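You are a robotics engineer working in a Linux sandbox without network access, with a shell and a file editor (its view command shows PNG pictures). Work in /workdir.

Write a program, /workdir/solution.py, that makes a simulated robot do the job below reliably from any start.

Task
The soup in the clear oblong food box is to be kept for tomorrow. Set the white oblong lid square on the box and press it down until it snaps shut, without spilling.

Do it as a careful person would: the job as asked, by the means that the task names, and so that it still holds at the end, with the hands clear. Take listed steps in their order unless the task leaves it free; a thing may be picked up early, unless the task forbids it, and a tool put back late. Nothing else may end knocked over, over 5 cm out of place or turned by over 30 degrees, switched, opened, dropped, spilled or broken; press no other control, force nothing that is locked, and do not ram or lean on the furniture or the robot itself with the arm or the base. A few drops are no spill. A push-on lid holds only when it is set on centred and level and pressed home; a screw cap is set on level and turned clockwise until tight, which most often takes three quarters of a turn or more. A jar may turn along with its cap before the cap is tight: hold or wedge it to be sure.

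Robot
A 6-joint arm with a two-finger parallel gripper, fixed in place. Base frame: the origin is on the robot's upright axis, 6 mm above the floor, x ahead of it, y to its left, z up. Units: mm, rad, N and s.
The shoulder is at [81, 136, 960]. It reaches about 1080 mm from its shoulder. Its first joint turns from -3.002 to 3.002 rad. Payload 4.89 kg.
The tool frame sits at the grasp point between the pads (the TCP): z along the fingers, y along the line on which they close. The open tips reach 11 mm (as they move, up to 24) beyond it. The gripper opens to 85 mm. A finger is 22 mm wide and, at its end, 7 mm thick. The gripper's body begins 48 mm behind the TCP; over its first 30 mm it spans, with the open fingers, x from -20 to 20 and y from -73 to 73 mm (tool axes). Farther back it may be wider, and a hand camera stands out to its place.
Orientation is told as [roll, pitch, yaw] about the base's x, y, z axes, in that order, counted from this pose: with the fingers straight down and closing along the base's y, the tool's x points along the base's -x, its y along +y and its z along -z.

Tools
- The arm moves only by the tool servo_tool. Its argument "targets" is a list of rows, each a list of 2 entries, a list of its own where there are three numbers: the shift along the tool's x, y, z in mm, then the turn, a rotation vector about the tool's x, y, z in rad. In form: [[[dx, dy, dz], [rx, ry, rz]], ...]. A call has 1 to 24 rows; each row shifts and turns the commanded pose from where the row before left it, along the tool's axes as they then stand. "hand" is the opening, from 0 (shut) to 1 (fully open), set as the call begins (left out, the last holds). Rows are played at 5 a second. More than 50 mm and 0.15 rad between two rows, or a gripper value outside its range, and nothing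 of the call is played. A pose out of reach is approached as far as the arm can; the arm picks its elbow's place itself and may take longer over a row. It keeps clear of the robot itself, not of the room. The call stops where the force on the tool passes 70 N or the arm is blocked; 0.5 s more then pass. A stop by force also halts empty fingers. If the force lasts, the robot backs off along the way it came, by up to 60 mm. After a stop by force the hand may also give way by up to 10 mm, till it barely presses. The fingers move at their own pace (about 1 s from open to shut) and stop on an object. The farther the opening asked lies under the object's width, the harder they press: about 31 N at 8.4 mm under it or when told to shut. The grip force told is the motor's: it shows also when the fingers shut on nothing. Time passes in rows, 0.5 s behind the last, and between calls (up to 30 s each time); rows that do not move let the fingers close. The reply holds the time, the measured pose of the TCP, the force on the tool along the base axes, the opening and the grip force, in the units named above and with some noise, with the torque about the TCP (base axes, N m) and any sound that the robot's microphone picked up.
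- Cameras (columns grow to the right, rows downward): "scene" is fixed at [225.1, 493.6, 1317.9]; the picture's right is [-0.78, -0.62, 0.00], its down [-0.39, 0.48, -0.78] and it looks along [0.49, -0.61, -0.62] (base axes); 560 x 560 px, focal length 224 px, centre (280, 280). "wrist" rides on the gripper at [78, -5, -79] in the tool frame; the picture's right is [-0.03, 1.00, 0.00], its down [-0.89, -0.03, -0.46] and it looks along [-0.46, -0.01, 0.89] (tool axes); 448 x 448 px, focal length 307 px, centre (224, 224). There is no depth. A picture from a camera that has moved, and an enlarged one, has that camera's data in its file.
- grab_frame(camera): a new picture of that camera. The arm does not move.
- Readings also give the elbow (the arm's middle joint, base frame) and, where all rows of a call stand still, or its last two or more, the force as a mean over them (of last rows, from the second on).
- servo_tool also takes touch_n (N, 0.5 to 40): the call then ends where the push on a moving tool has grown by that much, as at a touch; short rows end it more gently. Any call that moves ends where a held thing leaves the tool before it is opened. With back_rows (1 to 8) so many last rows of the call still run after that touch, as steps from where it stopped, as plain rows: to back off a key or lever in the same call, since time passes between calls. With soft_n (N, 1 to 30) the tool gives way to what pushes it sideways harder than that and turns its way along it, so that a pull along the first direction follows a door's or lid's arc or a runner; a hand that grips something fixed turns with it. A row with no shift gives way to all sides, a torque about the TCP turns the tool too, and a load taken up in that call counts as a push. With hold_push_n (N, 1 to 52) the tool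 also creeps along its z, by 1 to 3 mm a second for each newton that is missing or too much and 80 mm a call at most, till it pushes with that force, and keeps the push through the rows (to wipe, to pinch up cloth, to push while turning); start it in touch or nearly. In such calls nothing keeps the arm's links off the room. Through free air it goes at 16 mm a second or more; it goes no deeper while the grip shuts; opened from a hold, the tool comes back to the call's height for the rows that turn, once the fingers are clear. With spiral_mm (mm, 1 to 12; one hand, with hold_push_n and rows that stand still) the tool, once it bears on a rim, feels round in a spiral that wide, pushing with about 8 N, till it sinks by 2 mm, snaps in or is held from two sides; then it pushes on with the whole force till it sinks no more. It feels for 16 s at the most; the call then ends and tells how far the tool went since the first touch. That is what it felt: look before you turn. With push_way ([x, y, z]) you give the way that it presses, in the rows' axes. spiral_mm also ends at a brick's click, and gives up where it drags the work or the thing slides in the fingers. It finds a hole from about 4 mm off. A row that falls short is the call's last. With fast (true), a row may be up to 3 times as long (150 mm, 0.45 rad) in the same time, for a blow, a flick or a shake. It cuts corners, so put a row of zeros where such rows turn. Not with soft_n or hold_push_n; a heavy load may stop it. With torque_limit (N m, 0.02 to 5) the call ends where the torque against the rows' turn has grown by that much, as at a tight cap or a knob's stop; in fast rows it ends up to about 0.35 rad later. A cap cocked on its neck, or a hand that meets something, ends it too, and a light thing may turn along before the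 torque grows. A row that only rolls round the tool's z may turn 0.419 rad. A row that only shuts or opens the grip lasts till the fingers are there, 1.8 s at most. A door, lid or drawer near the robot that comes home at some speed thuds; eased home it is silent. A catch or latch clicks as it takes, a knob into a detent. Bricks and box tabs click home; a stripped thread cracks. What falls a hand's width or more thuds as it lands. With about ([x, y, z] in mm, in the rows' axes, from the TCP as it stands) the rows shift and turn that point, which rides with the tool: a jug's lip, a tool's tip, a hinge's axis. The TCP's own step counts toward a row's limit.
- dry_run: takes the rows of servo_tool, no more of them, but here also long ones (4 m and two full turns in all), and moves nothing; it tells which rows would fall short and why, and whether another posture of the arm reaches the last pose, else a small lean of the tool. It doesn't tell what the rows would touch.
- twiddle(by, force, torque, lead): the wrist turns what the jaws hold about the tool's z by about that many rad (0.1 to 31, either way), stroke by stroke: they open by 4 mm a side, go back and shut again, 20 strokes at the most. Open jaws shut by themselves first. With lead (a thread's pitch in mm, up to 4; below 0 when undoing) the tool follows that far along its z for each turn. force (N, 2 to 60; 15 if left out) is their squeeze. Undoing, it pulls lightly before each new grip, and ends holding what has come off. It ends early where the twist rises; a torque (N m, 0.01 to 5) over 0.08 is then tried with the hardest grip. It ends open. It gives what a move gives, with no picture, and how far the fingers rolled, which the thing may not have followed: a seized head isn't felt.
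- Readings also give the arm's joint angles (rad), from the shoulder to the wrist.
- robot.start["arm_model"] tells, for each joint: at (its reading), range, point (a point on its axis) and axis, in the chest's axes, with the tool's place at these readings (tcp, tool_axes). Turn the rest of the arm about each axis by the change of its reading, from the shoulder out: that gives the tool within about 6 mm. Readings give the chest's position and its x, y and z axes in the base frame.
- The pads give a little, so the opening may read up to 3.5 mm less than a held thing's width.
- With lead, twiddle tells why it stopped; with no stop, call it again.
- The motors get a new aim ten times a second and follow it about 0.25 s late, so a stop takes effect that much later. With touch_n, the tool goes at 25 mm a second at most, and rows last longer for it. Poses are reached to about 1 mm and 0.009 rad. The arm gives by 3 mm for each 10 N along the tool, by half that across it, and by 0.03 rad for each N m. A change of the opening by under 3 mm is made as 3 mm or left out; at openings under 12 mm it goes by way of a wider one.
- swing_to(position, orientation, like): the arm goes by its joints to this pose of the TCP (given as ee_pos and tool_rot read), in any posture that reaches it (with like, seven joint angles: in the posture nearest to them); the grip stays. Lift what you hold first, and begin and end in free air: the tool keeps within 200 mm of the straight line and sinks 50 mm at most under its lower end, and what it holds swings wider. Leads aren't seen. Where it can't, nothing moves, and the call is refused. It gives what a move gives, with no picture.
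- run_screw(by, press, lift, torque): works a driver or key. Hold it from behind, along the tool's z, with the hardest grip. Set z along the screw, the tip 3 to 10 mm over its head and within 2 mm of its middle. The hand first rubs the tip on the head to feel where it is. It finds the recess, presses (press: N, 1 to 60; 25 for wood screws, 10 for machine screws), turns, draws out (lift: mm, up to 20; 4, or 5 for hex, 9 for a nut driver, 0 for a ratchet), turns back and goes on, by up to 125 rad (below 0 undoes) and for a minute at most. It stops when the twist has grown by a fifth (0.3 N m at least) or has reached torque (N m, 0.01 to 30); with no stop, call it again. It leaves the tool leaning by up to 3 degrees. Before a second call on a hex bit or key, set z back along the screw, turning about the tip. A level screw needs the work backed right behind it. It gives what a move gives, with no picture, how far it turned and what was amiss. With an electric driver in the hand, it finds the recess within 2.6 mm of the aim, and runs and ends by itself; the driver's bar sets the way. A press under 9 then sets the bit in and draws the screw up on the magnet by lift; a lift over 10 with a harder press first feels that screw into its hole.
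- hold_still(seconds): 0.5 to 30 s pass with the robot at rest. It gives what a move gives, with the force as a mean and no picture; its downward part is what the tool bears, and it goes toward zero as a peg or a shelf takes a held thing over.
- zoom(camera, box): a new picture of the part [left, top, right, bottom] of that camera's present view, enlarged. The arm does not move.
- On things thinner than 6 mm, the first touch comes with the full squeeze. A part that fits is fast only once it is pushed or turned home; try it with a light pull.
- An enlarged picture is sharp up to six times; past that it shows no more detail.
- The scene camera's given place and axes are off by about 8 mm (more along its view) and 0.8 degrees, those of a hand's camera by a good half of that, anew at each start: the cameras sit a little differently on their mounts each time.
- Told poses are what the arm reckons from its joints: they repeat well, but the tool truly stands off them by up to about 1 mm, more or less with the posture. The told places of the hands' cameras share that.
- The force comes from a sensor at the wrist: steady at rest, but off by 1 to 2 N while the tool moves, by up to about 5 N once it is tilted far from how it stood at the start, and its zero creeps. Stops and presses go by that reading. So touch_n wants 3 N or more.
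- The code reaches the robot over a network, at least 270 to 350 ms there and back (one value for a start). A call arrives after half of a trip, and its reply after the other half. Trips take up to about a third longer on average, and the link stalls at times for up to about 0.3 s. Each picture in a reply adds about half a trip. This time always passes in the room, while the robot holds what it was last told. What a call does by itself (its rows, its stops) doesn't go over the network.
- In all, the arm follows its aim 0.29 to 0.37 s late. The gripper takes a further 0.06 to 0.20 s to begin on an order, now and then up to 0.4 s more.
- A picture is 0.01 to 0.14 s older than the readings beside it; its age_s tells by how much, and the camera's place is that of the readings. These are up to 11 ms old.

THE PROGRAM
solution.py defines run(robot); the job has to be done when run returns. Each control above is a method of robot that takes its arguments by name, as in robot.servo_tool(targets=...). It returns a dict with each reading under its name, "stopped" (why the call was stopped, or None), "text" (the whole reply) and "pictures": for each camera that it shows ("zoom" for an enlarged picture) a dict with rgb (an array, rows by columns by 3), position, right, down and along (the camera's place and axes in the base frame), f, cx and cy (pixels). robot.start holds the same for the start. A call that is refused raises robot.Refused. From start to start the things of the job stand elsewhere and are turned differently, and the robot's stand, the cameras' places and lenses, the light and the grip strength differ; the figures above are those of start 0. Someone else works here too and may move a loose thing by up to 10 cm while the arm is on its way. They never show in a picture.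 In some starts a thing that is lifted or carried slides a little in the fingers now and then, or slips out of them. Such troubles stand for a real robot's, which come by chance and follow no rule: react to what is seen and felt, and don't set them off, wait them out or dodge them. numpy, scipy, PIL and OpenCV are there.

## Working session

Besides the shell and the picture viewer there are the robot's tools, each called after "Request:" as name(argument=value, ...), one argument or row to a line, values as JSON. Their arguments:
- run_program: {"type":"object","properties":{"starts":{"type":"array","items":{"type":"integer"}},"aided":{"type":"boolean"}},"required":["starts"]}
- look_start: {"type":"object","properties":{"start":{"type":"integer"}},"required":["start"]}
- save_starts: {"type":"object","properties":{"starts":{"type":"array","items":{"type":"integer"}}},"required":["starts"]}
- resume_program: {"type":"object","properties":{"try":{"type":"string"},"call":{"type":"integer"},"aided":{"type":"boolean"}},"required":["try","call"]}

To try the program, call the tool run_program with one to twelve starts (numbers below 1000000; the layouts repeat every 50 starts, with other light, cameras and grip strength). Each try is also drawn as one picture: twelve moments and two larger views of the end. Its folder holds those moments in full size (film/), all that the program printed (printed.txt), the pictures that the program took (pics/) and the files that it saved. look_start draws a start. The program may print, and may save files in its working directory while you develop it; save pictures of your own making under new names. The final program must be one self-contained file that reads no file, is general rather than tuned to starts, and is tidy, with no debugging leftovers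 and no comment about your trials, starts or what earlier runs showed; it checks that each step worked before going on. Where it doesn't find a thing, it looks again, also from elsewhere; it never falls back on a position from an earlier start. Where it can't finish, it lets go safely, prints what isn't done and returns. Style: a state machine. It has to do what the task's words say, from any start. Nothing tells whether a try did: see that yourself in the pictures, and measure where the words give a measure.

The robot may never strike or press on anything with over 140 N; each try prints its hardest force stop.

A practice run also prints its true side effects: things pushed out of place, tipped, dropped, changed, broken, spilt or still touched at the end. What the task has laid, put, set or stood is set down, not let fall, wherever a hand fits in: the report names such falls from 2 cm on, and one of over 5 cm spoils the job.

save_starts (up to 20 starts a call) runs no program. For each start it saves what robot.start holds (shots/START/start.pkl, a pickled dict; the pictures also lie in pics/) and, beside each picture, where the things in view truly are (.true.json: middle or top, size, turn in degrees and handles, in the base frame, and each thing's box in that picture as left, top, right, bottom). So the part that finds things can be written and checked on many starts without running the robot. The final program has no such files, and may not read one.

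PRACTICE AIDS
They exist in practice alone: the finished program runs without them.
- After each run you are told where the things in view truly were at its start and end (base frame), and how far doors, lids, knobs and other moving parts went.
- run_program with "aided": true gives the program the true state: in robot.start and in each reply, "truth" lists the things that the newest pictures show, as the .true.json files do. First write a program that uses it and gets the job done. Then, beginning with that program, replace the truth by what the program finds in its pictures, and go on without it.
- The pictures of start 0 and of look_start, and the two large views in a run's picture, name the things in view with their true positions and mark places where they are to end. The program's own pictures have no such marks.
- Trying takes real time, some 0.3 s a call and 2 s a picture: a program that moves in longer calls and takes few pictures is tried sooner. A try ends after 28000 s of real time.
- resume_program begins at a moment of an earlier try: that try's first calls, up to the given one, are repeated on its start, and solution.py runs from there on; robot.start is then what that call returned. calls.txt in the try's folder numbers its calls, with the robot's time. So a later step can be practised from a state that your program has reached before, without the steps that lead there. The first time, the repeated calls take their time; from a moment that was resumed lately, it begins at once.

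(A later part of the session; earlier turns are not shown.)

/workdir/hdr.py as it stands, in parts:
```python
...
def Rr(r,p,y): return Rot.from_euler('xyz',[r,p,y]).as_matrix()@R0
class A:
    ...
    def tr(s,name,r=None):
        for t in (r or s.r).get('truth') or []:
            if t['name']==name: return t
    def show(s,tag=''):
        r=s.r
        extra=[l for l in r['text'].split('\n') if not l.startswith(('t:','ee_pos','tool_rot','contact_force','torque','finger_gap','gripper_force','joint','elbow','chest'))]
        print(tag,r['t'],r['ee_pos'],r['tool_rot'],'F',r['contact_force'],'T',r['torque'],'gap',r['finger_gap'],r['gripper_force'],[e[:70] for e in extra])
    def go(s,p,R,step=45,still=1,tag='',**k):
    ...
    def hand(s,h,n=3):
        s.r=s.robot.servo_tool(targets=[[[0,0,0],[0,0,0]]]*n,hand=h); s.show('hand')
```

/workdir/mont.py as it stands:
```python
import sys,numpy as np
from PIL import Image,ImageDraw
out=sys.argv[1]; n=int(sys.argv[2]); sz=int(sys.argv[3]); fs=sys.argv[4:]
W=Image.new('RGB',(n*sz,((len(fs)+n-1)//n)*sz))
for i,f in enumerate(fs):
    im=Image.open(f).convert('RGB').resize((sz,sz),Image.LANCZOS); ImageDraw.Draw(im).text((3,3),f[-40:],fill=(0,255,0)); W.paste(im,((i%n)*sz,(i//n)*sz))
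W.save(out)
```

Request:
run_program(
  starts=[19,10,16],
  aided=true,
)

```text
start 19: the program ran to its end; ended at 113 s after 39 calls; force stops 0; side effects: none; picture: runs/006_start19/film.png
truly, at the start (base frame, mm): food box middle [908.0, 232.0, 782.0], turned -69.0 degrees; lid middle [833.0, -145.0, 765.0], turned -112.0 degrees
truly, at the end (base frame, mm): food box middle [908.0, 232.0, 782.0], turned -69.0 degrees; lid middle [836.0, -146.0, 765.0], turned -112.0 degrees; chocolate pretzel rod middle [1109.0, 78.0, 811.0], turned -114.0 degrees; chocolate bean bowl middle [1084.0, 113.0, 790.0], turned -87.0 degrees; chocolate pretzel rod middle [1066.0, 154.0, 811.0], turned -101.0 degrees; chocolate pretzel rod middle [1126.0, 94.0, 813.0], turned -89.0 degrees; tongs middle [1001.0, -480.0, 767.0], turned -24.0 degrees; chocolate pretzel rod middle [1129.0, 121.0, 813.0], turned -97.0 degrees; chocolate pretzel rod middle [1121.0, 141.0, 815.0], turned -81.0 degrees
-129.5, 861.8] [0.002, 0.058, 1.187] F [-0.1, -0.3, -0.2] T [0.03, -0.01, -0.01] gap 25.6 0.1 []
      lid ([835.0, -145.0, 765.0], -112.0, 3, [752.0, 779.0])
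 77.0 [796.4, -129.1, 861.8] [0.0, 0.059, 1.187] F [0.0, 0.0, 0.0] T [-0.01, 0.0, -0.01] gap 25.6 0.3 []
 78.6 [796.5, -129.3, 802.6] [0.0, 0.059, 1.187] F [-0.1, -0.1, 0.8] T [0.01, -0.02, 0.01] gap 25.6 0.1 []
touch 81.2 [796.7, -129.3, 793.7] [0.0, 0.059, 1.187] F [-0.3, -0.3, 1.0] T [0.03, -0.04, 0.0] gap 25.6 0.0 ['stopped in row 9: the force on the tool changed by as much as was aske']
      lid ([835.0, -145.0, 765.0], -112.0, 3, [752.0, 779.0])
hand 83.7 [796.7, -129.2, 793.9] [0.0, 0.059, 1.187] F [-0.4, 0.2, 1.7] T [-0.08, 0.1, -0.07] gap 12.0 88.7 ['mean force: [-0.01, -0.18, 1.24]']
      lid ([836.0, -146.0, 766.0], -112.0, 4, [751.0, 780.0])
 86.2 [796.2, -129.4, 811.7] [0.0, 0.059, 1.187] F [0.5, -0.1, -0.2] T [0.01, 0.09, -0.03] gap 12.0 88.4 ['mean force: [0.15, -0.13, -0.3]']
      lid ([836.0, -146.0, 783.0], -112.0, 4, [769.0, 797.0])
 88.7 [795.8, -129.4, 862.4] [0.0, 0.059, 1.187] F [-0.1, -0.3, -0.7] T [0.04, 0.02, -0.03] gap 12.0 88.8 ['mean force: [-0.11, -0.31, -0.45]']
      lid ([836.0, -146.0, 834.0], -112.0, 4, [820.0, 848.0])
 91.1 [796.5, -69.4, 861.6] [0.0, 0.059, 1.187] F [0.1, -0.3, 0.1] T [0.03, 0.01, -0.02] gap 12.0 88.9 ['mean force: [0.14, -0.2, -0.04]']
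      lid ([836.0, -86.0, 833.0], -112.0, 4, [819.0, 847.0])
 93.1 [795.8, -128.7, 861.9] [0.0, 0.059, 1.187] F [0.2, 0.3, 0.2] T [-0.04, 0.07, -0.02] gap 12.0 89.1 ['mean force: [0.14, -0.16, 0.05]']
      lid ([835.0, -145.0, 834.0], -112.0, 4, [819.0, 848.0])
 104.1 [795.8, -128.6, 861.9] [0.0, 0.059, 1.187] F [0.1, 0.2, 0.0] T [-0.04, 0.05, -0.02] gap 12.0 89.1 ['mean force: [0.12, 0.24, 0.12]']
      lid ([835.0, -145.0, 834.0], -112.0, 4, [819.0, 848.0])
 106.1 [796.1, -129.1, 802.4] [0.0, 0.059, 1.187] F [0.4, -0.2, 0.3] T [0.02, 0.08, -0.01] gap 12.0 88.3 []
touch 108.7 [796.0, -128.8, 794.0] [0.0, 0.059, 1.187] F [0.1, 0.2, 0.6] T [-0.07, 0.06, 0.0] gap 12.0 88.8 ['stopped in row 8: the force on the tool changed by as much as was aske']
      lid ([836.0, -145.0, 766.0], -112.0, 4, [751.0, 780.0])
hand 111.0 [796.0, -128.8, 794.0] [0.0, 0.059, 1.187] F [0.3, -0.1, -0.1] T [0.01, 0.05, 0.0] gap 26.4 0.0 ['mean force: [0.27, -0.1, 0.24]']
 112.7 [796.3, -129.1, 861.8] [0.0, 0.059, 1.187] F [0.2, -0.2, 0.0] T [0.02, 0.04, -0.03] gap 26.4 0.1 []
      lid ([836.0, -146.0, 765.0], -112.0, 3, [752.0, 779.0])

start 10: the program ran to its end; ended at 109 s after 39 calls; force stops 0; side effects: none; picture: runs/006_start10/film.png
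truly, at the start (base frame, mm): food box middle [912.0, 125.0, 787.0], turned 40.0 degrees; lid middle [838.0, -162.0, 770.0], turned -37.0 degrees
truly, at the end (base frame, mm): food box middle [912.0, 125.0, 787.0], turned 40.0 degrees; lid middle [840.0, -159.0, 770.0], turned -37.0 degrees; tongs middle [1163.0, -337.0, 772.0], turned -17.0 degrees; chocolate pretzel rod middle [1140.0, 98.0, 816.0], turned -114.0 degrees
0.1, 0.5, -0.9] T [-0.07, 0.01, -0.01] gap 26.0 0.1 []
      lid ([838.0, -160.0, 770.0], -37.0, 3, [757.0, 784.0])
 74.7 [812.1, -193.8, 867.0] [-0.002, -0.059, -0.641] F [-0.1, 0.9, -0.7] T [-0.14, -0.01, -0.01] gap 26.0 0.0 []
 76.3 [812.5, -193.5, 806.0] [0.005, -0.058, -0.649] F [0.3, 0.1, 0.4] T [-0.04, 0.04, 0.01] gap 26.0 0.1 []
touch 78.8 [812.8, -193.5, 797.9] [0.005, -0.058, -0.649] F [0.2, 0.3, 0.9] T [-0.05, -0.01, -0.01] gap 26.0 0.1 ['stopped in row 8: the force on the tool changed by as much as was aske']
      lid ([838.0, -160.0, 770.0], -37.0, 3, [757.0, 784.0])
hand 80.9 [812.8, -193.6, 798.4] [0.005, -0.059, -0.65] F [-0.8, 0.3, 3.0] T [0.12, 0.08, 0.01] gap 12.0 60.0 ['mean force: [0.13, 0.38, 1.46]']
      lid ([839.0, -160.0, 770.0], -37.0, 3, [757.0, 784.0])
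 83.3 [813.4, -193.0, 816.3] [-0.003, -0.058, -0.641] F [0.7, 0.0, -0.7] T [-0.02, 0.11, 0.0] gap 12.0 60.6 ['mean force: [0.47, -0.09, -0.62]']
      lid ([839.0, -159.0, 788.0], -37.0, 3, [774.0, 801.0])
 85.7 [812.8, -193.3, 867.3] [-0.003, -0.057, -0.649] F [0.2, 0.2, -0.8] T [-0.05, 0.04, -0.01] gap 12.0 60.6 ['mean force: [0.03, 0.46, -0.67]']
      lid ([839.0, -160.0, 839.0], -37.0, 3, [825.0, 852.0])
 87.7 [812.5, -133.8, 867.1] [0.003, -0.061, -0.639] F [0.0, 0.1, 0.1] T [-0.03, 0.01, 0.01] gap 12.0 60.8 ['mean force: [0.01, 0.26, -0.01]']
      lid ([838.0, -100.0, 839.0], -37.0, 4, [825.0, 853.0])
 89.7 [812.4, -193.6, 867.2] [-0.004, -0.057, -0.647] F [0.3, 0.6, -0.4] T [-0.1, 0.06, 0.0] gap 12.0 60.9 ['mean force: [0.11, 0.27, -0.28]']
      lid ([838.0, -160.0, 839.0], -37.0, 3, [825.0, 852.0])
 100.5 [812.4, -193.7, 867.2] [-0.004, -0.057, -0.647] F [0.2, 0.7, -0.3] T [-0.11, 0.05, 0.0] gap 12.0 60.7 ['mean force: [0.14, 0.56, -0.26]']
      lid ([838.0, -160.0, 839.0], -37.0, 3, [825.0, 852.0])
 102.7 [812.5, -193.2, 806.3] [0.003, -0.059, -0.649] F [0.0, 0.3, 0.2] T [-0.05, 0.02, 0.0] gap 12.0 60.2 []
touch 105.5 [813.8, -193.6, 798.4] [0.003, -0.061, -0.649] F [-0.1, 0.6, 0.0] T [-0.1, -0.01, 0.01] gap 12.0 60.5 ['stopped in row 8: the force on the tool changed by as much as was aske']
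      lid ([840.0, -160.0, 770.0], -37.0, 3, [757.0, 784.0])
hand 107.3 [813.7, -193.6, 798.5] [0.003, -0.059, -0.649] F [0.2, 0.4, 0.0] T [-0.06, 0.04, 0.0] gap 25.5 0.1 ['mean force: [0.13, 0.41, -0.11]']
 108.9 [812.5, -193.2, 867.1] [0.004, -0.061, -0.649] F [0.0, 0.3, -0.3] T [-0.05, 0.01, -0.01] gap 25.5 0.0 []
      lid ([840.0, -159.0, 770.0], -37.0, 3, [757.0, 784.0])

start 16: the program ran to its end; ended at 110 s after 39 calls; force stops 0; side effects: none; picture: runs/006_start16/film.png
truly, at the start (base frame, mm): food box middle [806.0, 212.0, 788.0], turned 127.0 degrees; lid middle [838.0, -115.0, 771.0], turned -147.0 degrees
truly, at the end (base frame, mm): food box middle [806.0, 212.0, 788.0], turned 127.0 degrees; lid middle [842.0, -118.0, 771.0], turned -146.0 degrees; chocolate pretzel rod middle [1118.0, 66.0, 817.0], turned -116.0 degrees; chocolate bean bowl middle [1094.0, 102.0, 796.0], turned -90.0 degrees; chocolate pretzel rod middle [1078.0, 144.0, 817.0], turned -103.0 degrees; chocolate pretzel rod middle [1135.0, 81.0, 818.0], turned -91.0 degrees; chocolate pretzel rod middle [1139.0, 108.0, 818.0], turned -99.0 degrees; chocolate pretzel rod middle [1133.0, 128.0, 820.0], turned -84.0 degrees; iced bat biscuit middle [1168.0, 166.0, 798.0], turned -89.0 degrees
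, 867.3] [-0.004, 0.059, 0.592] F [0.0, -0.2, -0.1] T [0.04, -0.01, 0.0] gap 25.9 0.0 []
      lid ([840.0, -117.0, 771.0], -146.0, 3, [757.0, 784.0])
 75.1 [817.1, -81.8, 867.1] [-0.002, 0.059, 0.592] F [0.1, -0.2, -0.4] T [0.01, 0.03, 0.01] gap 25.9 0.2 []
 76.7 [815.8, -82.6, 806.6] [0.007, 0.057, 0.592] F [0.0, -0.7, 0.9] T [0.11, 0.0, 0.0] gap 25.9 0.0 []
touch 79.3 [815.8, -82.5, 799.1] [0.005, 0.058, 0.591] F [0.6, 0.5, 1.7] T [-0.05, 0.05, 0.03] gap 25.9 0.1 ['stopped in row 8: the force on the tool changed by as much as was aske']
      lid ([840.0, -117.0, 771.0], -146.0, 3, [757.0, 784.0])
hand 81.3 [815.8, -82.6, 799.3] [0.0, 0.058, 0.597] F [0.6, 0.2, 0.9] T [0.0, 0.11, 0.03] gap 12.1 29.2 ['mean force: [0.51, 0.25, 1.33]']
      lid ([841.0, -118.0, 772.0], -146.0, 4, [756.0, 787.0])
 83.8 [816.4, -82.2, 816.6] [0.0, 0.058, 0.597] F [0.5, -0.2, -1.2] T [0.01, 0.09, -0.01] gap 12.1 28.7 ['mean force: [0.28, -0.32, -0.88]']
      lid ([842.0, -117.0, 789.0], -146.0, 4, [774.0, 804.0])
 86.2 [817.0, -81.6, 867.1] [0.002, 0.066, 0.588] F [0.0, -0.5, -0.8] T [0.07, 0.01, 0.0] gap 12.1 29.0 ['mean force: [0.06, -0.33, -0.55]']
      lid ([842.0, -117.0, 839.0], -146.0, 4, [823.0, 855.0])
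 88.3 [816.3, -21.9, 867.2] [-0.004, 0.056, 0.595] F [0.6, -0.7, -0.3] T [0.1, 0.08, 0.0] gap 12.1 28.6 ['mean force: [0.37, -0.39, -0.31]']
      lid ([841.0, -57.0, 840.0], -146.0, 4, [824.0, 855.0])
 90.6 [815.9, -83.1, 866.7] [-0.004, 0.056, 0.593] F [-0.1, 0.2, 0.0] T [-0.01, -0.01, -0.01] gap 12.1 28.6 ['mean force: [0.06, 0.03, 0.06]']
      lid ([841.0, -118.0, 839.0], -146.0, 4, [824.0, 854.0])
 101.5 [815.9, -83.0, 866.6] [-0.004, 0.056, 0.593] F [0.2, 0.1, 0.0] T [0.01, 0.04, -0.01] gap 12.1 28.8 ['mean force: [-0.17, 0.26, -0.01]']
      lid ([841.0, -118.0, 839.0], -146.0, 4, [824.0, 854.0])
 103.5 [816.8, -81.9, 806.7] [0.007, 0.063, 0.595] F [0.3, 0.0, 1.2] T [0.02, 0.02, -0.02] gap 12.1 28.9 []
touch 106.2 [816.5, -81.7, 799.3] [-0.003, 0.058, 0.593] F [-0.3, 0.8, 2.7] T [-0.19, 0.22, -0.05] gap 12.1 29.1 ['stopped in row 8: the force on the tool changed by as much as was aske']
      lid ([842.0, -117.0, 772.0], -146.0, 4, [756.0, 787.0])
hand 108.2 [816.5, -81.8, 799.3] [-0.002, 0.058, 0.593] F [0.6, 0.4, 0.7] T [-0.05, 0.08, 0.02] gap 25.9 0.0 ['mean force: [0.49, 0.57, 0.76]']
 109.8 [816.6, -81.9, 867.1] [-0.003, 0.056, 0.593] F [0.5, -0.2, 0.2] T [0.04, 0.07, -0.01] gap 25.9 0.1 []
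      lid ([842.0, -118.0, 771.0], -146.0, 3, [757.0, 784.0])
```

```bash
cd /workdir; for d in $(ls -d runs/* | tail -3); do echo $d; sed -E 's/ \[[-0-9., ]*\] F .* gap/ gap/; s/\[.mean force[^]]*\].\]//' $d/printed.txt | tr '\n' '~' | sed 's/~  *lid/ lid/g' | tr '~' '\n' | grep lid; done
```

```text
runs/006_start10
touch 7.0 [812.6, -195.9, 798.1] gap 26.3 0.4 ['stopped in row 9: the force on the tool changed by as much as was aske'] lid ([838.0, -162.0, 770.0], -37.0, 3, [757.0, 784.0])
hand 9.6 [812.5, -195.9, 798.6] gap 12.0 60.7  lid ([838.0, -161.0, 770.0], -37.0, 3, [757.0, 784.0])
 12.0 [812.7, -195.9, 816.3] gap 12.0 60.9  lid ([837.0, -161.0, 788.0], -37.0, 3, [774.0, 802.0])
 14.4 [813.2, -195.4, 867.2] gap 12.0 61.1  lid ([838.0, -161.0, 839.0], -37.0, 3, [826.0, 853.0])
 16.4 [812.6, -136.1, 866.8] gap 12.0 60.3  lid ([838.0, -101.0, 839.0], -37.0, 3, [825.0, 852.0])
 18.4 [812.9, -194.7, 867.2] gap 12.0 61.0  lid ([838.0, -160.0, 839.0], -37.0, 3, [826.0, 853.0])
 29.2 [813.0, -194.6, 867.2] gap 12.0 60.4  lid ([838.0, -160.0, 839.0], -37.0, 3, [826.0, 853.0])
touch 33.8 [812.3, -195.3, 798.2] gap 12.0 60.0 ['stopped in row 8: the force on the tool changed by as much as was aske'] lid ([837.0, -161.0, 770.0], -37.0, 3, [757.0, 784.0])
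 37.4 [812.5, -195.5, 867.7] gap 25.5 0.0 [] lid ([837.0, -160.0, 770.0], -37.0, 3, [757.0, 784.0])
touch 43.1 [812.4, -193.6, 797.9] gap 25.5 0.0 ['stopped in row 10: the force on the tool changed by as much as was ask'] lid ([837.0, -160.0, 770.0], -37.0, 3, [757.0, 784.0])
hand 45.3 [812.4, -193.8, 798.4] gap 12.0 34.1  lid ([839.0, -160.0, 770.0], -37.0, 3, [757.0, 784.0])
 47.7 [811.3, -192.9, 817.1] gap 12.0 33.0  lid ([837.0, -159.0, 789.0], -37.0, 3, [775.0, 802.0])
 50.1 [811.3, -193.6, 866.6] gap 12.0 33.7  lid ([837.0, -160.0, 838.0], -37.0, 3, [825.0, 852.0])
 52.3 [812.0, -133.9, 866.6] gap 12.0 33.0  lid ([838.0, -100.0, 838.0], -37.0, 3, [825.0, 852.0])
 54.3 [812.1, -193.6, 867.0] gap 12.0 33.4  lid ([838.0, -160.0, 839.0], -37.0, 4, [825.0, 853.0])
 65.1 [812.1, -193.6, 867.1] gap 12.0 33.6  lid ([838.0, -160.0, 839.0], -37.0, 4, [825.0, 853.0])
touch 69.7 [812.1, -193.3, 798.7] gap 12.0 33.2 ['stopped in row 8: the force on the tool changed by as much as was aske'] lid ([838.0, -160.0, 770.0], -37.0, 3, [757.0, 784.0])
 73.3 [812.1, -193.8, 867.2] gap 26.0 0.1 [] lid ([838.0, -160.0, 770.0], -37.0, 3, [757.0, 784.0])
touch 78.8 [812.8, -193.5, 797.9] gap 26.0 0.1 ['stopped in row 8: the force on the tool changed by as much as was aske'] lid ([838.0, -160.0, 770.0], -37.0, 3, [757.0, 784.0])
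hand 80.9 [812.8, -193.6, 798.4] gap 12.0 60.0  lid ([839.0, -160.0, 770.0], -37.0, 3, [757.0, 784.0])
 83.3 [813.4, -193.0, 816.3] gap 12.0 60.6  lid ([839.0, -159.0, 788.0], -37.0, 3, [774.0, 801.0])
 85.7 [812.8, -193.3, 867.3] gap 12.0 60.6  lid ([839.0, -160.0, 839.0], -37.0, 3, [825.0, 852.0])
 87.7 [812.5, -133.8, 867.1] gap 12.0 60.8  lid ([838.0, -100.0, 839.0], -37.0, 4, [825.0, 853.0])
 89.7 [812.4, -193.6, 867.2] gap 12.0 60.9  lid ([838.0, -160.0, 839.0], -37.0, 3, [825.0, 852.0])
 100.5 [812.4, -193.7, 867.2] gap 12.0 60.7  lid ([838.0, -160.0, 839.0], -37.0, 3, [825.0, 852.0])
touch 105.5 [813.8, -193.6, 798.4] gap 12.0 60.5 ['stopped in row 8: the force on the tool changed by as much as was aske'] lid ([840.0, -160.0, 770.0], -37.0, 3, [757.0, 784.0])
 108.9 [812.5, -193.2, 867.1] gap 25.5 0.0 [] lid ([840.0, -159.0, 770.0], -37.0, 3, [757.0, 784.0])
runs/006_start16
touch 7.1 [815.4, -79.7, 798.9] gap 26.5 0.0 ['stopped in row 9: the force on the tool changed by as much as was aske'] lid ([838.0, -115.0, 771.0], -147.0, 3, [757.0, 784.0])
hand 9.1 [815.4, -79.8, 799.3] gap 12.1 28.9  lid ([839.0, -116.0, 772.0], -147.0, 4, [756.0, 787.0])
 11.6 [815.3, -79.8, 816.2] gap 12.1 29.2  lid ([839.0, -116.0, 789.0], -147.0, 4, [773.0, 804.0])
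 14.0 [814.8, -79.8, 867.6] gap 12.1 28.4  lid ([838.0, -116.0, 840.0], -147.0, 4, [824.0, 856.0])
 16.3 [814.8, -19.5, 866.6] gap 12.1 29.1  lid ([838.0, -56.0, 839.0], -147.0, 4, [823.0, 854.0])
 18.5 [815.2, -80.0, 866.9] gap 12.1 28.8  lid ([838.0, -116.0, 839.0], -147.0, 4, [824.0, 855.0])
 29.4 [815.2, -80.0, 866.9] gap 12.1 28.8  lid ([838.0, -116.0, 839.0], -147.0, 4, [824.0, 855.0])
touch 34.2 [815.6, -79.9, 799.3] gap 12.1 28.7 ['stopped in row 8: the force on the tool changed by as much as was aske'] lid ([839.0, -116.0, 772.0], -147.0, 4, [756.0, 787.0])
 37.8 [814.9, -79.5, 867.1] gap 25.9 0.0 [] lid ([840.0, -116.0, 771.0], -146.0, 3, [757.0, 784.0])
touch 43.6 [816.5, -81.2, 799.0] gap 25.9 0.0 ['stopped in row 9: the force on the tool changed by as much as was aske'] lid ([840.0, -116.0, 771.0], -146.0, 3, [757.0, 784.0])
hand 45.7 [816.5, -81.3, 799.2] gap 12.1 23.6  lid ([841.0, -117.0, 771.0], -146.0, 4, [757.0, 786.0])
 48.2 [816.4, -81.2, 816.5] gap 12.1 23.9  lid ([840.0, -117.0, 789.0], -146.0, 4, [774.0, 804.0])
 50.6 [817.0, -80.8, 867.1] gap 12.1 23.7  lid ([841.0, -117.0, 839.0], -146.0, 4, [825.0, 854.0])
 52.6 [816.0, -21.4, 867.1] gap 12.1 23.7  lid ([840.0, -57.0, 839.0], -146.0, 4, [825.0, 854.0])
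 54.7 [816.7, -80.8, 866.8] gap 12.1 23.8  lid ([841.0, -117.0, 839.0], -146.0, 4, [825.0, 854.0])
 65.5 [816.7, -80.8, 866.8] gap 12.1 23.2  lid ([841.0, -117.0, 839.0], -146.0, 4, [825.0, 854.0])
touch 69.9 [816.1, -81.3, 799.6] gap 12.1 23.8 ['stopped in row 8: the force on the tool changed by as much as was aske'] lid ([840.0, -117.0, 772.0], -146.0, 4, [757.0, 786.0])
 73.6 [816.4, -80.9, 867.3] gap 25.9 0.0 [] lid ([840.0, -117.0, 771.0], -146.0, 3, [757.0, 784.0])
touch 79.3 [815.8, -82.5, 799.1] gap 25.9 0.1 ['stopped in row 8: the force on the tool changed by as much as was aske'] lid ([840.0, -117.0, 771.0], -146.0, 3, [757.0, 784.0])
hand 81.3 [815.8, -82.6, 799.3] gap 12.1 29.2  lid ([841.0, -118.0, 772.0], -146.0, 4, [756.0, 787.0])
 83.8 [816.4, -82.2, 816.6] gap 12.1 28.7  lid ([842.0, -117.0, 789.0], -146.0, 4, [774.0, 804.0])
 86.2 [817.0, -81.6, 867.1] gap 12.1 29.0  lid ([842.0, -117.0, 839.0], -146.0, 4, [823.0, 855.0])
 88.3 [816.3, -21.9, 867.2] gap 12.1 28.6  lid ([841.0, -57.0, 840.0], -146.0, 4, [824.0, 855.0])
 90.6 [815.9, -83.1, 866.7] gap 12.1 28.6  lid ([841.0, -118.0, 839.0], -146.0, 4, [824.0, 854.0])
 101.5 [815.9, -83.0, 866.6] gap 12.1 28.8  lid ([841.0, -118.0, 839.0], -146.0, 4, [824.0, 854.0])
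touch 106.2 [816.5, -81.7, 799.3] gap 12.1 29.1 ['stopped in row 8: the force on the tool changed by as much as was aske'] lid ([842.0, -117.0, 772.0], -146.0, 4, [756.0, 787.0])
 109.8 [816.6, -81.9, 867.1] gap 25.9 0.1 [] lid ([842.0, -118.0, 771.0], -146.0, 3, [757.0, 784.0])
runs/006_start19
touch 7.1 [794.4, -129.6, 793.8] gap 26.4 0.2 ['stopped in row 8: the force on the tool changed by as much as was aske'] lid ([833.0, -145.0, 765.0], -112.0, 3, [752.0, 779.0])
hand 9.6 [794.3, -129.5, 794.3] gap 12.0 88.3  lid ([834.0, -145.0, 765.0], -112.0, 3, [752.0, 779.0])
 12.1 [794.4, -129.7, 811.6] gap 12.0 88.9  lid ([834.0, -145.0, 782.0], -112.0, 3, [769.0, 796.0])
 14.6 [794.0, -129.5, 862.0] gap 12.0 88.3  lid ([834.0, -144.0, 833.0], -112.0, 3, [819.0, 846.0])
 16.9 [794.0, -69.2, 861.7] gap 12.0 88.8  lid ([834.0, -84.0, 833.0], -112.0, 3, [819.0, 846.0])
 19.2 [793.9, -129.2, 862.3] gap 12.0 88.6  lid ([834.0, -144.0, 833.0], -112.0, 3, [820.0, 847.0])
 30.1 [794.0, -129.1, 862.3] gap 12.0 88.3  lid ([834.0, -144.0, 833.0], -112.0, 3, [820.0, 847.0])
touch 35.2 [794.6, -129.7, 794.2] gap 12.0 88.8 ['stopped in row 9: the force on the tool changed by as much as was aske'] lid ([834.0, -145.0, 765.0], -112.0, 3, [752.0, 779.0])
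 38.9 [794.3, -129.4, 862.6] gap 26.4 0.1 [] lid ([834.0, -145.0, 765.0], -112.0, 3, [752.0, 779.0])
touch 44.8 [795.5, -129.3, 793.8] gap 26.4 0.0 ['stopped in row 9: the force on the tool changed by as much as was aske'] lid ([834.0, -145.0, 765.0], -112.0, 3, [752.0, 779.0])
hand 47.0 [795.5, -129.2, 794.1] gap 12.0 51.1  lid ([836.0, -145.0, 766.0], -112.0, 4, [751.0, 780.0])
 49.5 [795.6, -129.2, 811.7] gap 12.0 51.4  lid ([835.0, -145.0, 783.0], -112.0, 3, [769.0, 797.0])
 52.0 [794.7, -129.8, 861.8] gap 12.0 50.6  lid ([835.0, -146.0, 833.0], -112.0, 3, [819.0, 847.0])
 54.3 [794.7, -69.4, 862.1] gap 12.0 50.7  lid ([835.0, -85.0, 834.0], -112.0, 3, [820.0, 848.0])
 56.4 [794.7, -129.4, 861.8] gap 12.0 50.7  lid ([835.0, -145.0, 833.0], -112.0, 4, [819.0, 848.0])
 67.3 [794.7, -129.3, 861.7] gap 12.0 51.0  lid ([835.0, -145.0, 833.0], -112.0, 4, [819.0, 848.0])
touch 71.8 [794.8, -129.2, 794.1] gap 12.0 50.7 ['stopped in row 8: the force on the tool changed by as much as was aske'] lid ([835.0, -145.0, 766.0], -112.0, 4, [751.0, 780.0])
 75.5 [794.8, -129.5, 861.8] gap 25.6 0.1 [] lid ([835.0, -145.0, 765.0], -112.0, 3, [752.0, 779.0])
touch 81.2 [796.7, -129.3, 793.7] gap 25.6 0.0 ['stopped in row 9: the force on the tool changed by as much as was aske'] lid ([835.0, -145.0, 765.0], -112.0, 3, [752.0, 779.0])
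hand 83.7 [796.7, -129.2, 793.9] gap 12.0 88.7  lid ([836.0, -146.0, 766.0], -112.0, 4, [751.0, 780.0])
 86.2 [796.2, -129.4, 811.7] gap 12.0 88.4  lid ([836.0, -146.0, 783.0], -112.0, 4, [769.0, 797.0])
 88.7 [795.8, -129.4, 862.4] gap 12.0 88.8  lid ([836.0, -146.0, 834.0], -112.0, 4, [820.0, 848.0])
 91.1 [796.5, -69.4, 861.6] gap 12.0 88.9  lid ([836.0, -86.0, 833.0], -112.0, 4, [819.0, 847.0])
 93.1 [795.8, -128.7, 861.9] gap 12.0 89.1  lid ([835.0, -145.0, 834.0], -112.0, 4, [819.0, 848.0])
 104.1 [795.8, -128.6, 861.9] gap 12.0 89.1  lid ([835.0, -145.0, 834.0], -112.0, 4, [819.0, 848.0])
touch 108.7 [796.0, -128.8, 794.0] gap 12.0 88.8 ['stopped in row 8: the force on the tool changed by as much as was aske'] lid ([836.0, -145.0, 766.0], -112.0, 4, [751.0, 780.0])
 112.7 [796.3, -129.1, 861.8] gap 26.4 0.1 [] lid ([836.0, -146.0, 765.0], -112.0, 3, [752.0, 779.0])
```

```bash
cd /workdir; cat >> hdr.py <<'E'
_print=print
def print(*a):
    with open('log.txt','a') as f: _print(*a,file=f)
E
cat hdr.py - > solution.py <<'E'
def run(robot):
    a=A(robot)
    def L():
        for n in ('lid','food box'):
            t=a.tr(n); print('      ',n,t and (t['centre'],t['yaw'],t['tilt'],t['foot_top_z']))
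    t=a.tr('lid'); b=a.tr('food box')
    c=np.array(t['centre'][:2]); th=np.radians(t['yaw']); u=np.array([np.cos(th),np.sin(th)]); v=np.array([-u[1],u[0]]); z0=t['foot_top_z'][0]
    y=th
    R=Rot.from_rotvec(np.r_[v,0]*-0.059).as_matrix()@Rr(0,0,y)
    p=c-v*43
    a.go([*p,z0+110],R,hand=26/85)
    a.go([*p,z0+50],R)
    a.go([*p,z0+33],R,step=1.5,touch_n=3,tag='touch');L()
    a.hand(0);L()
    a.go([*p,z0+150],R,step=15,still=3); L()
    c=np.array(b['centre'][:2]); th=np.radians(b['yaw']); u=np.array([np.cos(th),np.sin(th)]); v=np.array([-u[1],u[0]])
    R=Rr(0,0,th); p=c-43*v
    a.go([*(p-100*v),z0+140],R,step=30,still=2)
    robot.grab_frame(camera='wrist')
    for du,dv in [(0,0),(2,0),(4,0),(-2,0),(-4,0),(0,2),(0,4),(0,-2),(0,-4),(0,0)]:
        q=p+du*u+dv*v
        a.go([*q,z0+122],R,step=20,still=2)
        a.go([*q,z0+80],R,step=2,touch_n=3,tag=f'touch {du} {dv}');L()
        if (du,dv)==(0,0):
            robot.grab_frame(camera='wrist'); robot.zoom(camera='scene',box=[200,240,290,330])
        a.go([*q,z0+122],R,step=20,still=0)
    a.go([*q,z0+80],R,step=2,touch_n=3,tag=f'touch');L()
    a.hand(24/85); L()
    a.go([*q,z0+130],R,step=20);L()
    robot.zoom(camera='scene',box=[200,240,290,330])
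    a.go([*c,z0+130],R,hand=0)
    a.go([*c,z0+70],R,step=3,touch_n=4,tag='touch');L()
    for f in (10,20,30,40,50):
        a.r=robot.servo_tool(targets=[[[0,0,0],[0,0,0]]]*8,hold_push_n=f); a.show(f'touch push{f}'); print(a.r['text'].split('\n')[-3:]); L()
    a.go([*c,z0+150],R,step=20);L()
    robot.grab_frame(camera='wrist'); robot.zoom(camera='scene',box=[200,240,290,330])
E
```

```text
(no output)
```

Request:
run_program(
  starts=[19],
  aided=true,
)

```text
start 19: the program ran to its end; ended at 141 s after 55 calls; force stops 0; side effects: none; picture: runs/007_start19/film.png
truly, at the start (base frame, mm): food box middle [908.0, 232.0, 782.0], turned -69.0 degrees; lid middle [833.0, -145.0, 765.0], turned -112.0 degrees
truly, at the end (base frame, mm): food box middle [908.0, 232.0, 782.0], turned -69.0 degrees; candy corn middle [1028.0, 203.0, 771.0], turned 82.0 degrees; candy corn middle [1040.0, 239.0, 776.0], turned 115.0 degrees; candy corn middle [1036.0, 197.0, 773.0], turned -112.0 degrees; candy corn middle [1026.0, 183.0, 769.0], turned 123.0 degrees; chocolate bean middle [1031.0, 170.0, 774.0], turned -103.0 degrees; candy corn middle [1042.0, 221.0, 770.0], turned -158.0 degrees; candy corn middle [1047.0, 256.0, 775.0], turned -113.0 degrees; candy corn middle [1048.0, 212.0, 773.0], turned -175.0 degrees; candy corn middle [1051.0, 244.0, 772.0], turned 109.0 degrees; candy corn middle [1028.0, 153.0, 768.0], turned -81.0 degrees; candy corn middle [1048.0, 191.0, 767.0], turned -107.0 degrees; candy corn middle [1049.0, 173.0, 770.0], turned -1.0 degrees; candy corn middle [1056.0, 189.0, 773.0], turned 41.0 degrees; candy corn middle [1046.0, 160.0, 771.0], turned 2.0 degrees; candy corn middle [1062.0, 208.0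, 774.0], turned -111.0 degrees
```

```bash
cd /workdir; d=$(ls -d runs/* | tail -1); ls $d; grep -v '^ [0-9]' $(find $d -name log.txt) | cut -c1-330 | sed 's/: the force on the tool.*//' ; python3 mont.py pics/m.png 4 480 $(ls $d/pics/*.png | tail -n +3)
```

```text
calls.txt
film
film.png
log.txt
pics
printed.txt
solution.py
touch 8.4 [792.8, -128.6, 793.8] [0.002, -0.061, -1.955] F [0.2, -0.1, 1.5] T [0.03, 0.01, 0.01] gap 26.4 0.0 ['stopped in row 9
       lid ([833.0, -145.0, 765.0], -112.0, 3, [752.0, 779.0])
       food box ([908.0, 232.0, 782.0], -69.0, 0, [752.0, 812.0])
hand 10.9 [792.8, -128.5, 794.0] [0.002, -0.061, -1.955] F [0.0, -0.3, 1.5] T [0.05, 0.0, 0.01] gap 12.0 89.0 ['mean force: [-0.07, -0.16, 1.36]']
       lid ([833.0, -144.0, 766.0], -112.0, 4, [751.0, 781.0])
       food box ([908.0, 232.0, 782.0], -69.0, 0, [752.0, 812.0])
       lid ([812.0, -153.0, 765.0], -112.0, 3, [752.0, 779.0])
       food box ([908.0, 232.0, 782.0], -69.0, 0, [752.0, 812.0])
touch 0 0 25.6 [867.7, 216.8, 836.4] [-0.001, 0.004, -1.201] F [0.6, -0.2, 0.9] T [0.01, 0.05, 0.01] gap 0.0 79.0 ['stopped in row 22
       lid None
       food box ([908.0, 232.0, 782.0], -69.0, 0, [752.0, 812.0])
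touch 2 0 35.1 [868.5, 214.1, 836.2] [0.0, -0.003, -1.201] F [0.5, 0.3, 0.9] T [-0.06, 0.05, -0.01] gap 0.0 62.6 ['stopped in row 22
       lid None
       food box ([908.0, 232.0, 782.0], -69.0, 0, [752.0, 812.0])
touch 4 0 43.7 [869.6, 212.9, 836.6] [0.002, -0.005, -1.201] F [0.7, 0.1, 1.2] T [-0.01, 0.03, -0.02] gap 0.0 79.0 ['stopped in row 23
       lid None
       food box ([908.0, 232.0, 782.0], -69.0, 0, [752.0, 812.0])
touch -2 0 52.3 [866.8, 218.4, 836.5] [-0.001, 0.004, -1.201] F [0.1, 0.5, 1.0] T [-0.07, 0.0, 0.01] gap 0.0 62.2 ['stopped in row 23
       lid None
       food box ([908.0, 232.0, 782.0], -69.0, 0, [752.0, 812.0])
touch -4 0 60.8 [865.8, 220.2, 836.4] [0.0, -0.003, -1.201] F [-0.7, 0.0, 3.7] T [-0.01, 0.06, 0.0] gap 0.0 62.8 ['stopped in row 22
       lid None
       food box ([908.0, 232.0, 782.0], -69.0, 0, [752.0, 812.0])
touch 0 2 69.2 [870.3, 217.0, 836.4] [-0.004, 0.003, -1.201] F [0.6, -0.1, 1.0] T [-0.01, 0.07, 0.0] gap 0.0 62.8 ['stopped in row 22
       lid None
       food box ([908.0, 232.0, 782.0], -69.0, 0, [752.0, 812.0])
touch 0 4 77.7 [871.7, 218.7, 836.4] [0.002, -0.003, -1.21] F [0.3, 0.2, 0.7] T [-0.05, 0.05, 0.01] gap 0.0 62.3 ['stopped in row 22
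       lid None
       food box ([908.0, 232.0, 782.0], -69.0, 0, [752.0, 812.0])
touch 0 -2 86.4 [866.1, 216.1, 836.3] [0.011, -0.001, -1.201] F [0.5, 0.2, 1.5] T [-0.04, 0.06, 0.0] gap 0.0 62.4 ['stopped in row 22
       lid None
       food box ([908.0, 232.0, 782.0], -69.0, 0, [752.0, 812.0])
touch 0 -4 94.9 [864.5, 215.6, 836.6] [0.0, -0.002, -1.208] F [0.3, 0.1, 1.2] T [-0.02, 0.02, -0.01] gap 0.0 62.4 ['stopped in row 22
       lid None
       food box ([908.0, 232.0, 782.0], -69.0, 0, [752.0, 812.0])
touch 0 0 103.7 [867.3, 216.3, 836.3] [0.0, -0.002, -1.208] F [0.0, -0.2, 0.6] T [0.01, 0.04, -0.02] gap 0.0 62.6 ['stopped in row 23
       lid None
       food box ([908.0, 232.0, 782.0], -69.0, 0, [752.0, 812.0])
touch 111.7 [868.3, 217.3, 836.2] [-0.003, 0.005, -1.199] F [0.5, 0.0, 0.9] T [-0.03, 0.06, 0.0] gap 0.0 62.9 ['stopped in row 23
       lid None
       food box ([908.0, 232.0, 782.0], -69.0, 0, [752.0, 812.0])
hand 113.8 [868.3, 217.3, 836.2] [-0.003, 0.005, -1.199] F [0.2, -0.1, 0.3] T [-0.01, 0.04, 0.01] gap 23.9 0.1 ['mean force: [0.21, -0.05, 0.58]']
       lid None
       food box ([908.0, 232.0, 782.0], -69.0, 0, [752.0, 812.0])
       lid None
       food box ([908.0, 232.0, 782.0], -69.0, 0, [752.0, 812.0])
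touch 123.0 [908.3, 231.9, 821.5] [-0.007, -0.003, -1.204] F [0.0, 0.2, 0.6] T [-0.06, 0.01, 0.0] gap 0.0 71.0 []
       lid None
       food box ([908.0, 232.0, 782.0], -69.0, 0, [752.0, 812.0])
touch push10 125.7 [908.6, 232.0, 789.4] [-0.007, -0.003, -1.204] F [0.0, 0.3, 0.7] T [-0.04, 0.02, -0.01] gap 0.0 70.5 ['mean force: [0.2, 0.05, 0.51]']
["joints allow a turn about the tool's z of: [1.745, -4.363]", 'chest position: [0.1, 0.0, 959.8]', 'chest axes: [[1.0, 0.0, 0.0], [0.0, 1.0, 0.0], [0.0, 0.0, 1.0]]']
       lid None
       food box ([908.0, 232.0, 782.0], -69.0, 0, [752.0, 812.0])
touch push20 128.4 [908.6, 231.9, 779.8] [-0.002, -0.002, -1.204] F [-2.4, 0.6, 19.4] T [0.0, 0.19, -0.01] gap 0.0 79.1 ['mean force: [-2.93, 0.19, 13.67]']
["joints allow a turn about the tool's z of: [1.745, -4.363]", 'chest position: [-0.7, -0.0, 959.9]', 'chest axes: [[1.0, 0.0, 0.0007], [0.0, 1.0, 0.0002], [-0.0007, -0.0002, 1.0]]']
       lid None
       food box ([909.0, 232.0, 782.0], -69.0, 0, [752.0, 812.0])
touch push30 131.1 [908.8, 231.9, 779.7] [0.0, -0.002, -1.204] F [-4.3, 0.5, 27.8] T [-0.02, 0.15, 0.02] gap 0.0 78.2 ['mean force: [-6.43, 0.26, 28.47]']
["joints allow a turn about the tool's z of: [1.745, -4.363]", 'chest position: [-1.0, -0.1, 959.9]', 'chest axes: [[1.0, 0.0, 0.0011], [0.0, 1.0, 0.0002], [-0.0011, -0.0002, 1.0]]']
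       lid None
       food box ([909.0, 232.0, 782.0], -69.0, 0, [752.0, 812.0])
touch push40 133.8 [909.1, 231.9, 779.7] [0.0, -0.002, -1.204] F [-8.0, -1.6, 39.7] T [-0.05, 0.33, 0.01] gap 0.0 79.0 ['mean force: [-8.19, -0.91, 38.47]']
["joints allow a turn about the tool's z of: [1.745, -4.363]", 'chest position: [-1.1, -0.3, 959.9]', 'chest axes: [[1.0, 0.0, 0.0013], [0.0, 1.0, 0.0003], [-0.0013, -0.0003, 1.0]]']
       lid None
       food box ([909.0, 232.0, 782.0], -69.0, 0, [752.0, 812.0])
touch push50 136.5 [909.3, 232.0, 779.7] [0.0, -0.003, -1.204] F [-8.6, -1.4, 49.0] T [-0.13, 0.35, -0.01] gap 0.0 79.1 ['mean force: [-9.53, -1.99, 48.61]']
["joints allow a turn about the tool's z of: [1.745, -4.363]", 'chest position: [-1.5, -0.4, 959.9]', 'chest axes: [[1.0, 0.0, 0.0017], [0.0, 1.0, 0.0004], [-0.0017, -0.0004, 1.0]]']
       lid None
       food box ([909.0, 232.0, 782.0], -69.0, 0, [752.0, 812.0])
       lid None
       food box ([908.0, 232.0, 782.0], -69.0, 0, [752.0, 812.0])
```

View /workdir/pics/m.png

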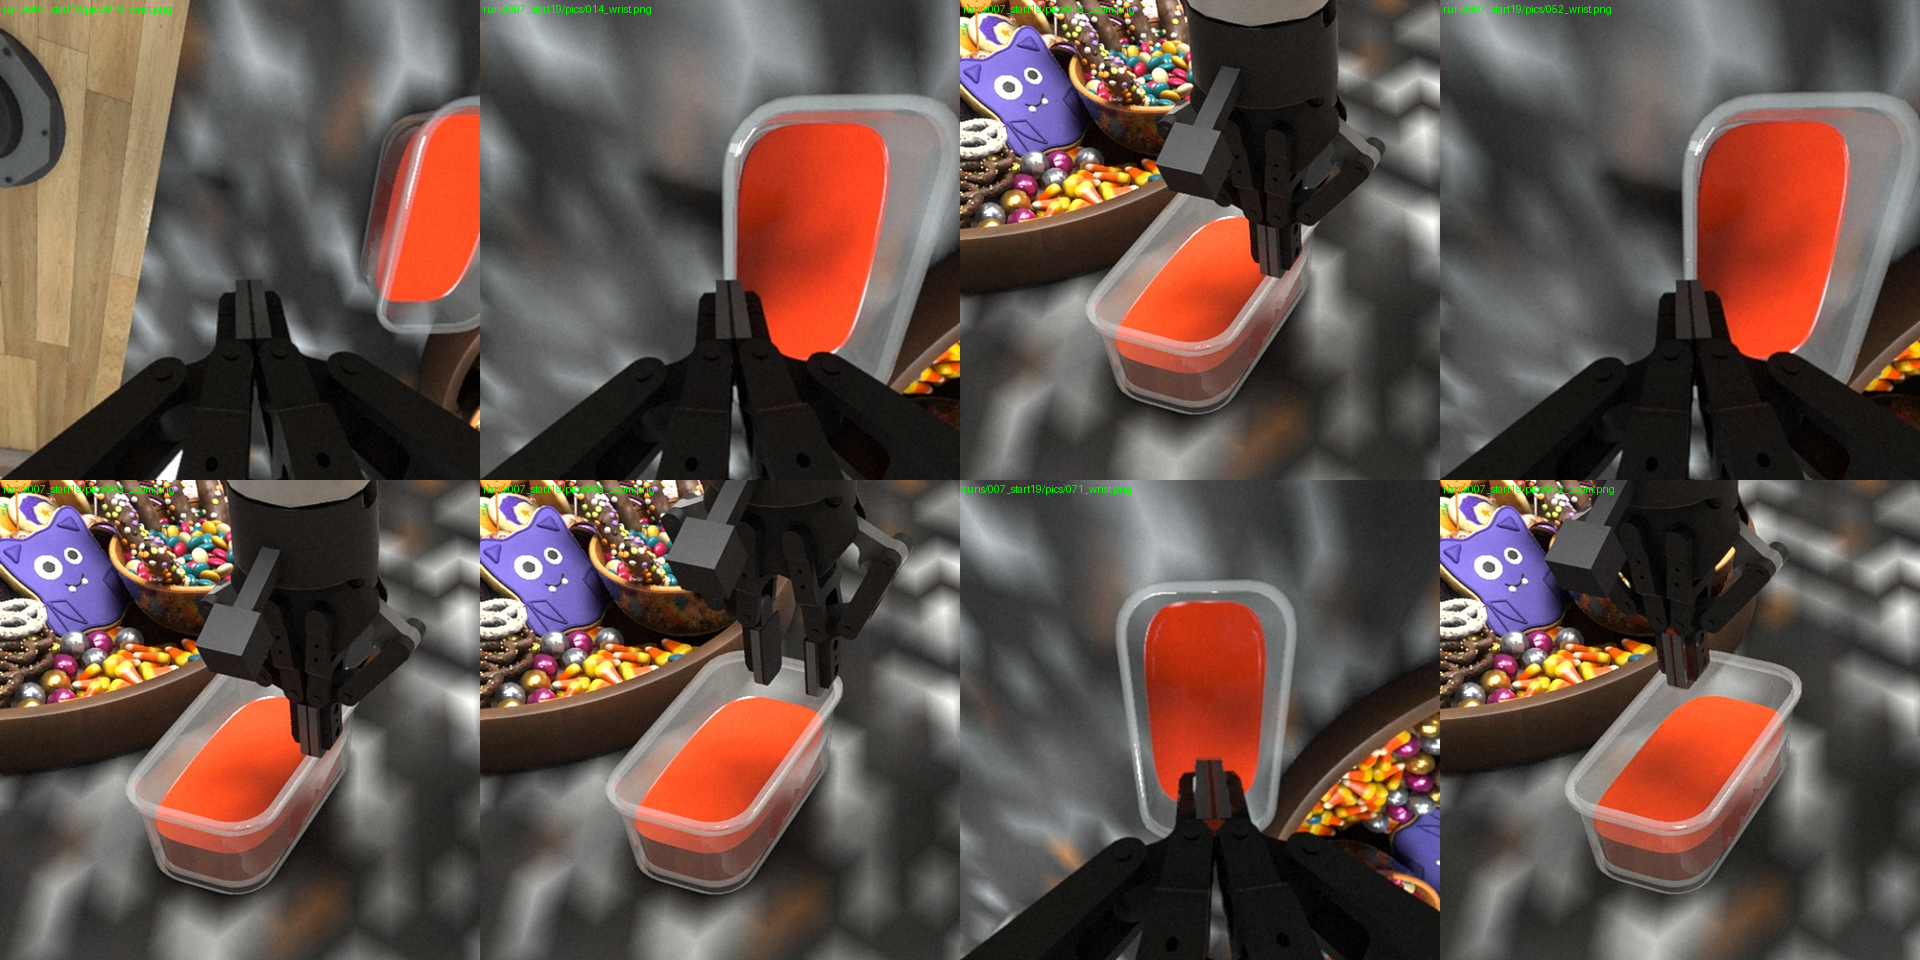

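```bash
cd /workdir; head -12 runs/007_start19/log.txt | cut -c1-250; cat hdr.py - > solution.py <<'E'
def run(robot):
    a=A(robot)
    def L():
        print('      ',[t and (t['centre'],t['yaw'],t['tilt'],t['foot_top_z']) for t in (a.tr('lid'),a.tr('food box'))])
    b=a.tr('food box')
    def Z():
        k=robot.start['pictures']['scene']; d=np.array(b['centre'])-k['position']+[0,0,30]; x=k['cx']+k['f']*(d@k['right'])/(d@k['along']); y=k['cy']+k['f']*(d@k['down'])/(d@k['along'])
        robot.zoom(camera='scene',box=[int(x-45),int(y-45),int(x+45),int(y+45)])
    for i in range(3):
        t=a.tr('lid')
        c=np.array(t['centre'][:2]); th=np.radians(t['yaw']); u=np.array([np.cos(th),np.sin(th)]); v=np.array([-u[1],u[0]]); z0=t['foot_top_z'][0]
        y=(th+np.pi/2)%np.pi-np.pi/2
        R=Rot.from_rotvec(np.r_[v,0]*-0.059).as_matrix()@Rr(0,0,y)
        sg=np.sign(np.cos(th)); print('tab end',sg)
        p=c-v*43*sg
        a.go([*p,z0+110],R,hand=26/85)
        a.go([*p,z0+50],R)
        a.go([*p,z0+33],R,step=1.5,touch_n=3,tag='touch');L()
        a.hand(0);L()
        a.go([*p,z0+150],R,step=15,still=3,tag='lift'); L()
        if a.r['finger_gap']>8: break
    c=np.array(b['centre'][:2]); th=np.radians(b['yaw']); th=(th+np.pi/2)%np.pi-np.pi/2; u=np.array([np.cos(th),np.sin(th)]); v=np.array([-u[1],u[0]])
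    R=Rr(0,0,th); p=c-43*v
    a.go([*(p-100*v),z0+140],R,step=30,still=2,tag='carry')
    robot.grab_frame(camera='wrist')
    for du,dv in [(0,0),(2,0),(4,0),(-2,0),(-4,0),(0,2),(0,4),(0,-2),(0,-4),(0,0)]:
        q=p+du*u+dv*v
        if a.r['finger_gap']<8: print('lost'); return
        a.go([*q,z0+122],R,step=20,still=2)
        a.go([*q,z0+80],R,step=2,touch_n=3,tag=f'touch {du} {dv}');L()
        if (du,dv)==(0,0):
            robot.grab_frame(camera='wrist'); Z()
        a.go([*q,z0+122],R,step=20,still=0)
    a.go([*q,z0+80],R,step=2,touch_n=3,tag=f'touch');L()
    a.hand(24/85); L()
    a.go([*q,z0+130],R,step=20);L()
    Z()
    a.go([*c,z0+130],R,hand=0)
    a.go([*c,z0+70],R,step=3,touch_n=4,tag='touch');L()
    for f in (10,20,30,40,50):
        a.r=robot.servo_tool(targets=[[[0,0,0],[0,0,0]]]*8,hold_push_n=f); a.show(f'touch push{f}'); L()
    a.go([*c,z0+150],R,step=20);L()
    robot.grab_frame(camera='wrist'); Z()
E
cat > lg.sh <<'E'
grep -v '^ [0-9]' $1/log.txt | sed -E 's/: the force on the tool.*//; s/ T \[[^]]*\]//; s/\.0([],])/\1/g' | tr '\n' '~' | sed 's/~   */ /g' | tr '~' '\n' | cut -c1-330
E
```

```text
 3.9 [793.1, -129.2, 861.9] [0.0, -0.061, -1.955] F [-0.1, -0.1, 0.8] T [0.0, -0.01, 0.0] gap 26.4 0.0 []
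 5.6 [793.1, -129.3, 802.0] [0.0, -0.061, -1.955] F [0.0, -0.1, 0.7] T [0.01, -0.01, 0.01] gap 26.4 0.0 []
touch 8.4 [792.8, -128.6, 793.8] [0.002, -0.061, -1.955] F [0.2, -0.1, 1.5] T [0.03, 0.01, 0.01] gap 26.4 0.0 ['stopped in row 9: the force on the tool changed by as much as was aske']
       lid ([833.0, -145.0, 765.0], -112.0, 3, [752.0, 779.0])
       food box ([908.0, 232.0, 782.0], -69.0, 0, [752.0, 812.0])
hand 10.9 [792.8, -128.5, 794.0] [0.002, -0.061, -1.955] F [0.0, -0.3, 1.5] T [0.05, 0.0, 0.01] gap 12.0 89.0 ['mean force: [-0.07, -0.16, 1.36]']
       lid ([833.0, -144.0, 766.0], -112.0, 4, [751.0, 781.0])
       food box ([908.0, 232.0, 782.0], -69.0, 0, [752.0, 812.0])
 13.3 [793.5, -129.3, 892.8] [-0.004, -0.056, -1.953] F [-0.4, -0.1, -0.3] T [-0.01, -0.02, -0.02] gap 0.0 59.5 ['stopped in row 8: the held thing left the tool; the commanded pose is ']
       lid ([812.0, -153.0, 765.0], -112.0, 3, [752.0, 779.0])
       food box ([908.0, 232.0, 782.0], -69.0, 0, [752.0, 812.0])
 17.0 [774.9, 181.0, 892.3] [0.0, -0.002, -1.206] F [0.3, 0.0, 0.2] T [-0.01, 0.04, -0.01] gap 0.0 62.8 ['mean force: [0.25, 0.24, 0.19]']
```

Request:
run_program(
  starts=[16,19],
  aided=true,
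)

```text
start 16: the program ran to its end; ended at 108 s after 55 calls; force stops 0; side effects: none; picture: runs/008_start16/film.png
truly, at the start (base frame, mm): food box middle [806.0, 212.0, 788.0], turned 127.0 degrees; lid middle [838.0, -115.0, 771.0], turned -147.0 degrees
truly, at the end (base frame, mm): food box middle [805.0, 212.0, 788.0], turned 126.0 degrees; lid middle [807.0, 208.0, 826.0], turned 127.0 degrees; candy corn middle [1058.0, 150.0, 776.0], turned 0.0 degrees; candy corn middle [1061.0, 163.0, 775.0], turned -3.0 degrees; candy corn middle [1062.0, 203.0, 779.0], turned -178.0 degrees; candy corn middle [1062.0, 182.0, 773.0], turned -109.0 degrees; candy corn middle [1066.0, 235.0, 778.0], turned 106.0 degrees; candy corn middle [1069.0, 179.0, 779.0], turned 39.0 degrees; chocolate pretzel rod middle [1078.0, 144.0, 817.0], turned -103.0 degrees; candy corn middle [1076.0, 199.0, 780.0], turned -114.0 degrees; candy corn middle [1080.0, 222.0, 775.0], turned 47.0 degrees; candy corn middle [1081.0, 193.0, 775.0], turned -153.0 degrees; candy corn middle [1084.0, 174.0, 776.0], turned 30.0 degrees; candy corn middle [1084.0, 161.0, 768.0], turned 34.0 degrees; candy corn middle [1091.0, 219.0, 774.0], turned 71.0 degrees; candy corn middle [1088.0, 185.0, 772.0], turned -169.0 degrees

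start 19: the program ran to its end; ended at 16 s after 7 calls; force stops 0; side effects: none; picture: runs/008_start19/film.png
truly, at the start (base frame, mm): food box middle [908.0, 232.0, 782.0], turned -69.0 degrees; lid middle [833.0, -145.0, 765.0], turned -112.0 degrees
truly, at the end (base frame, mm):
```

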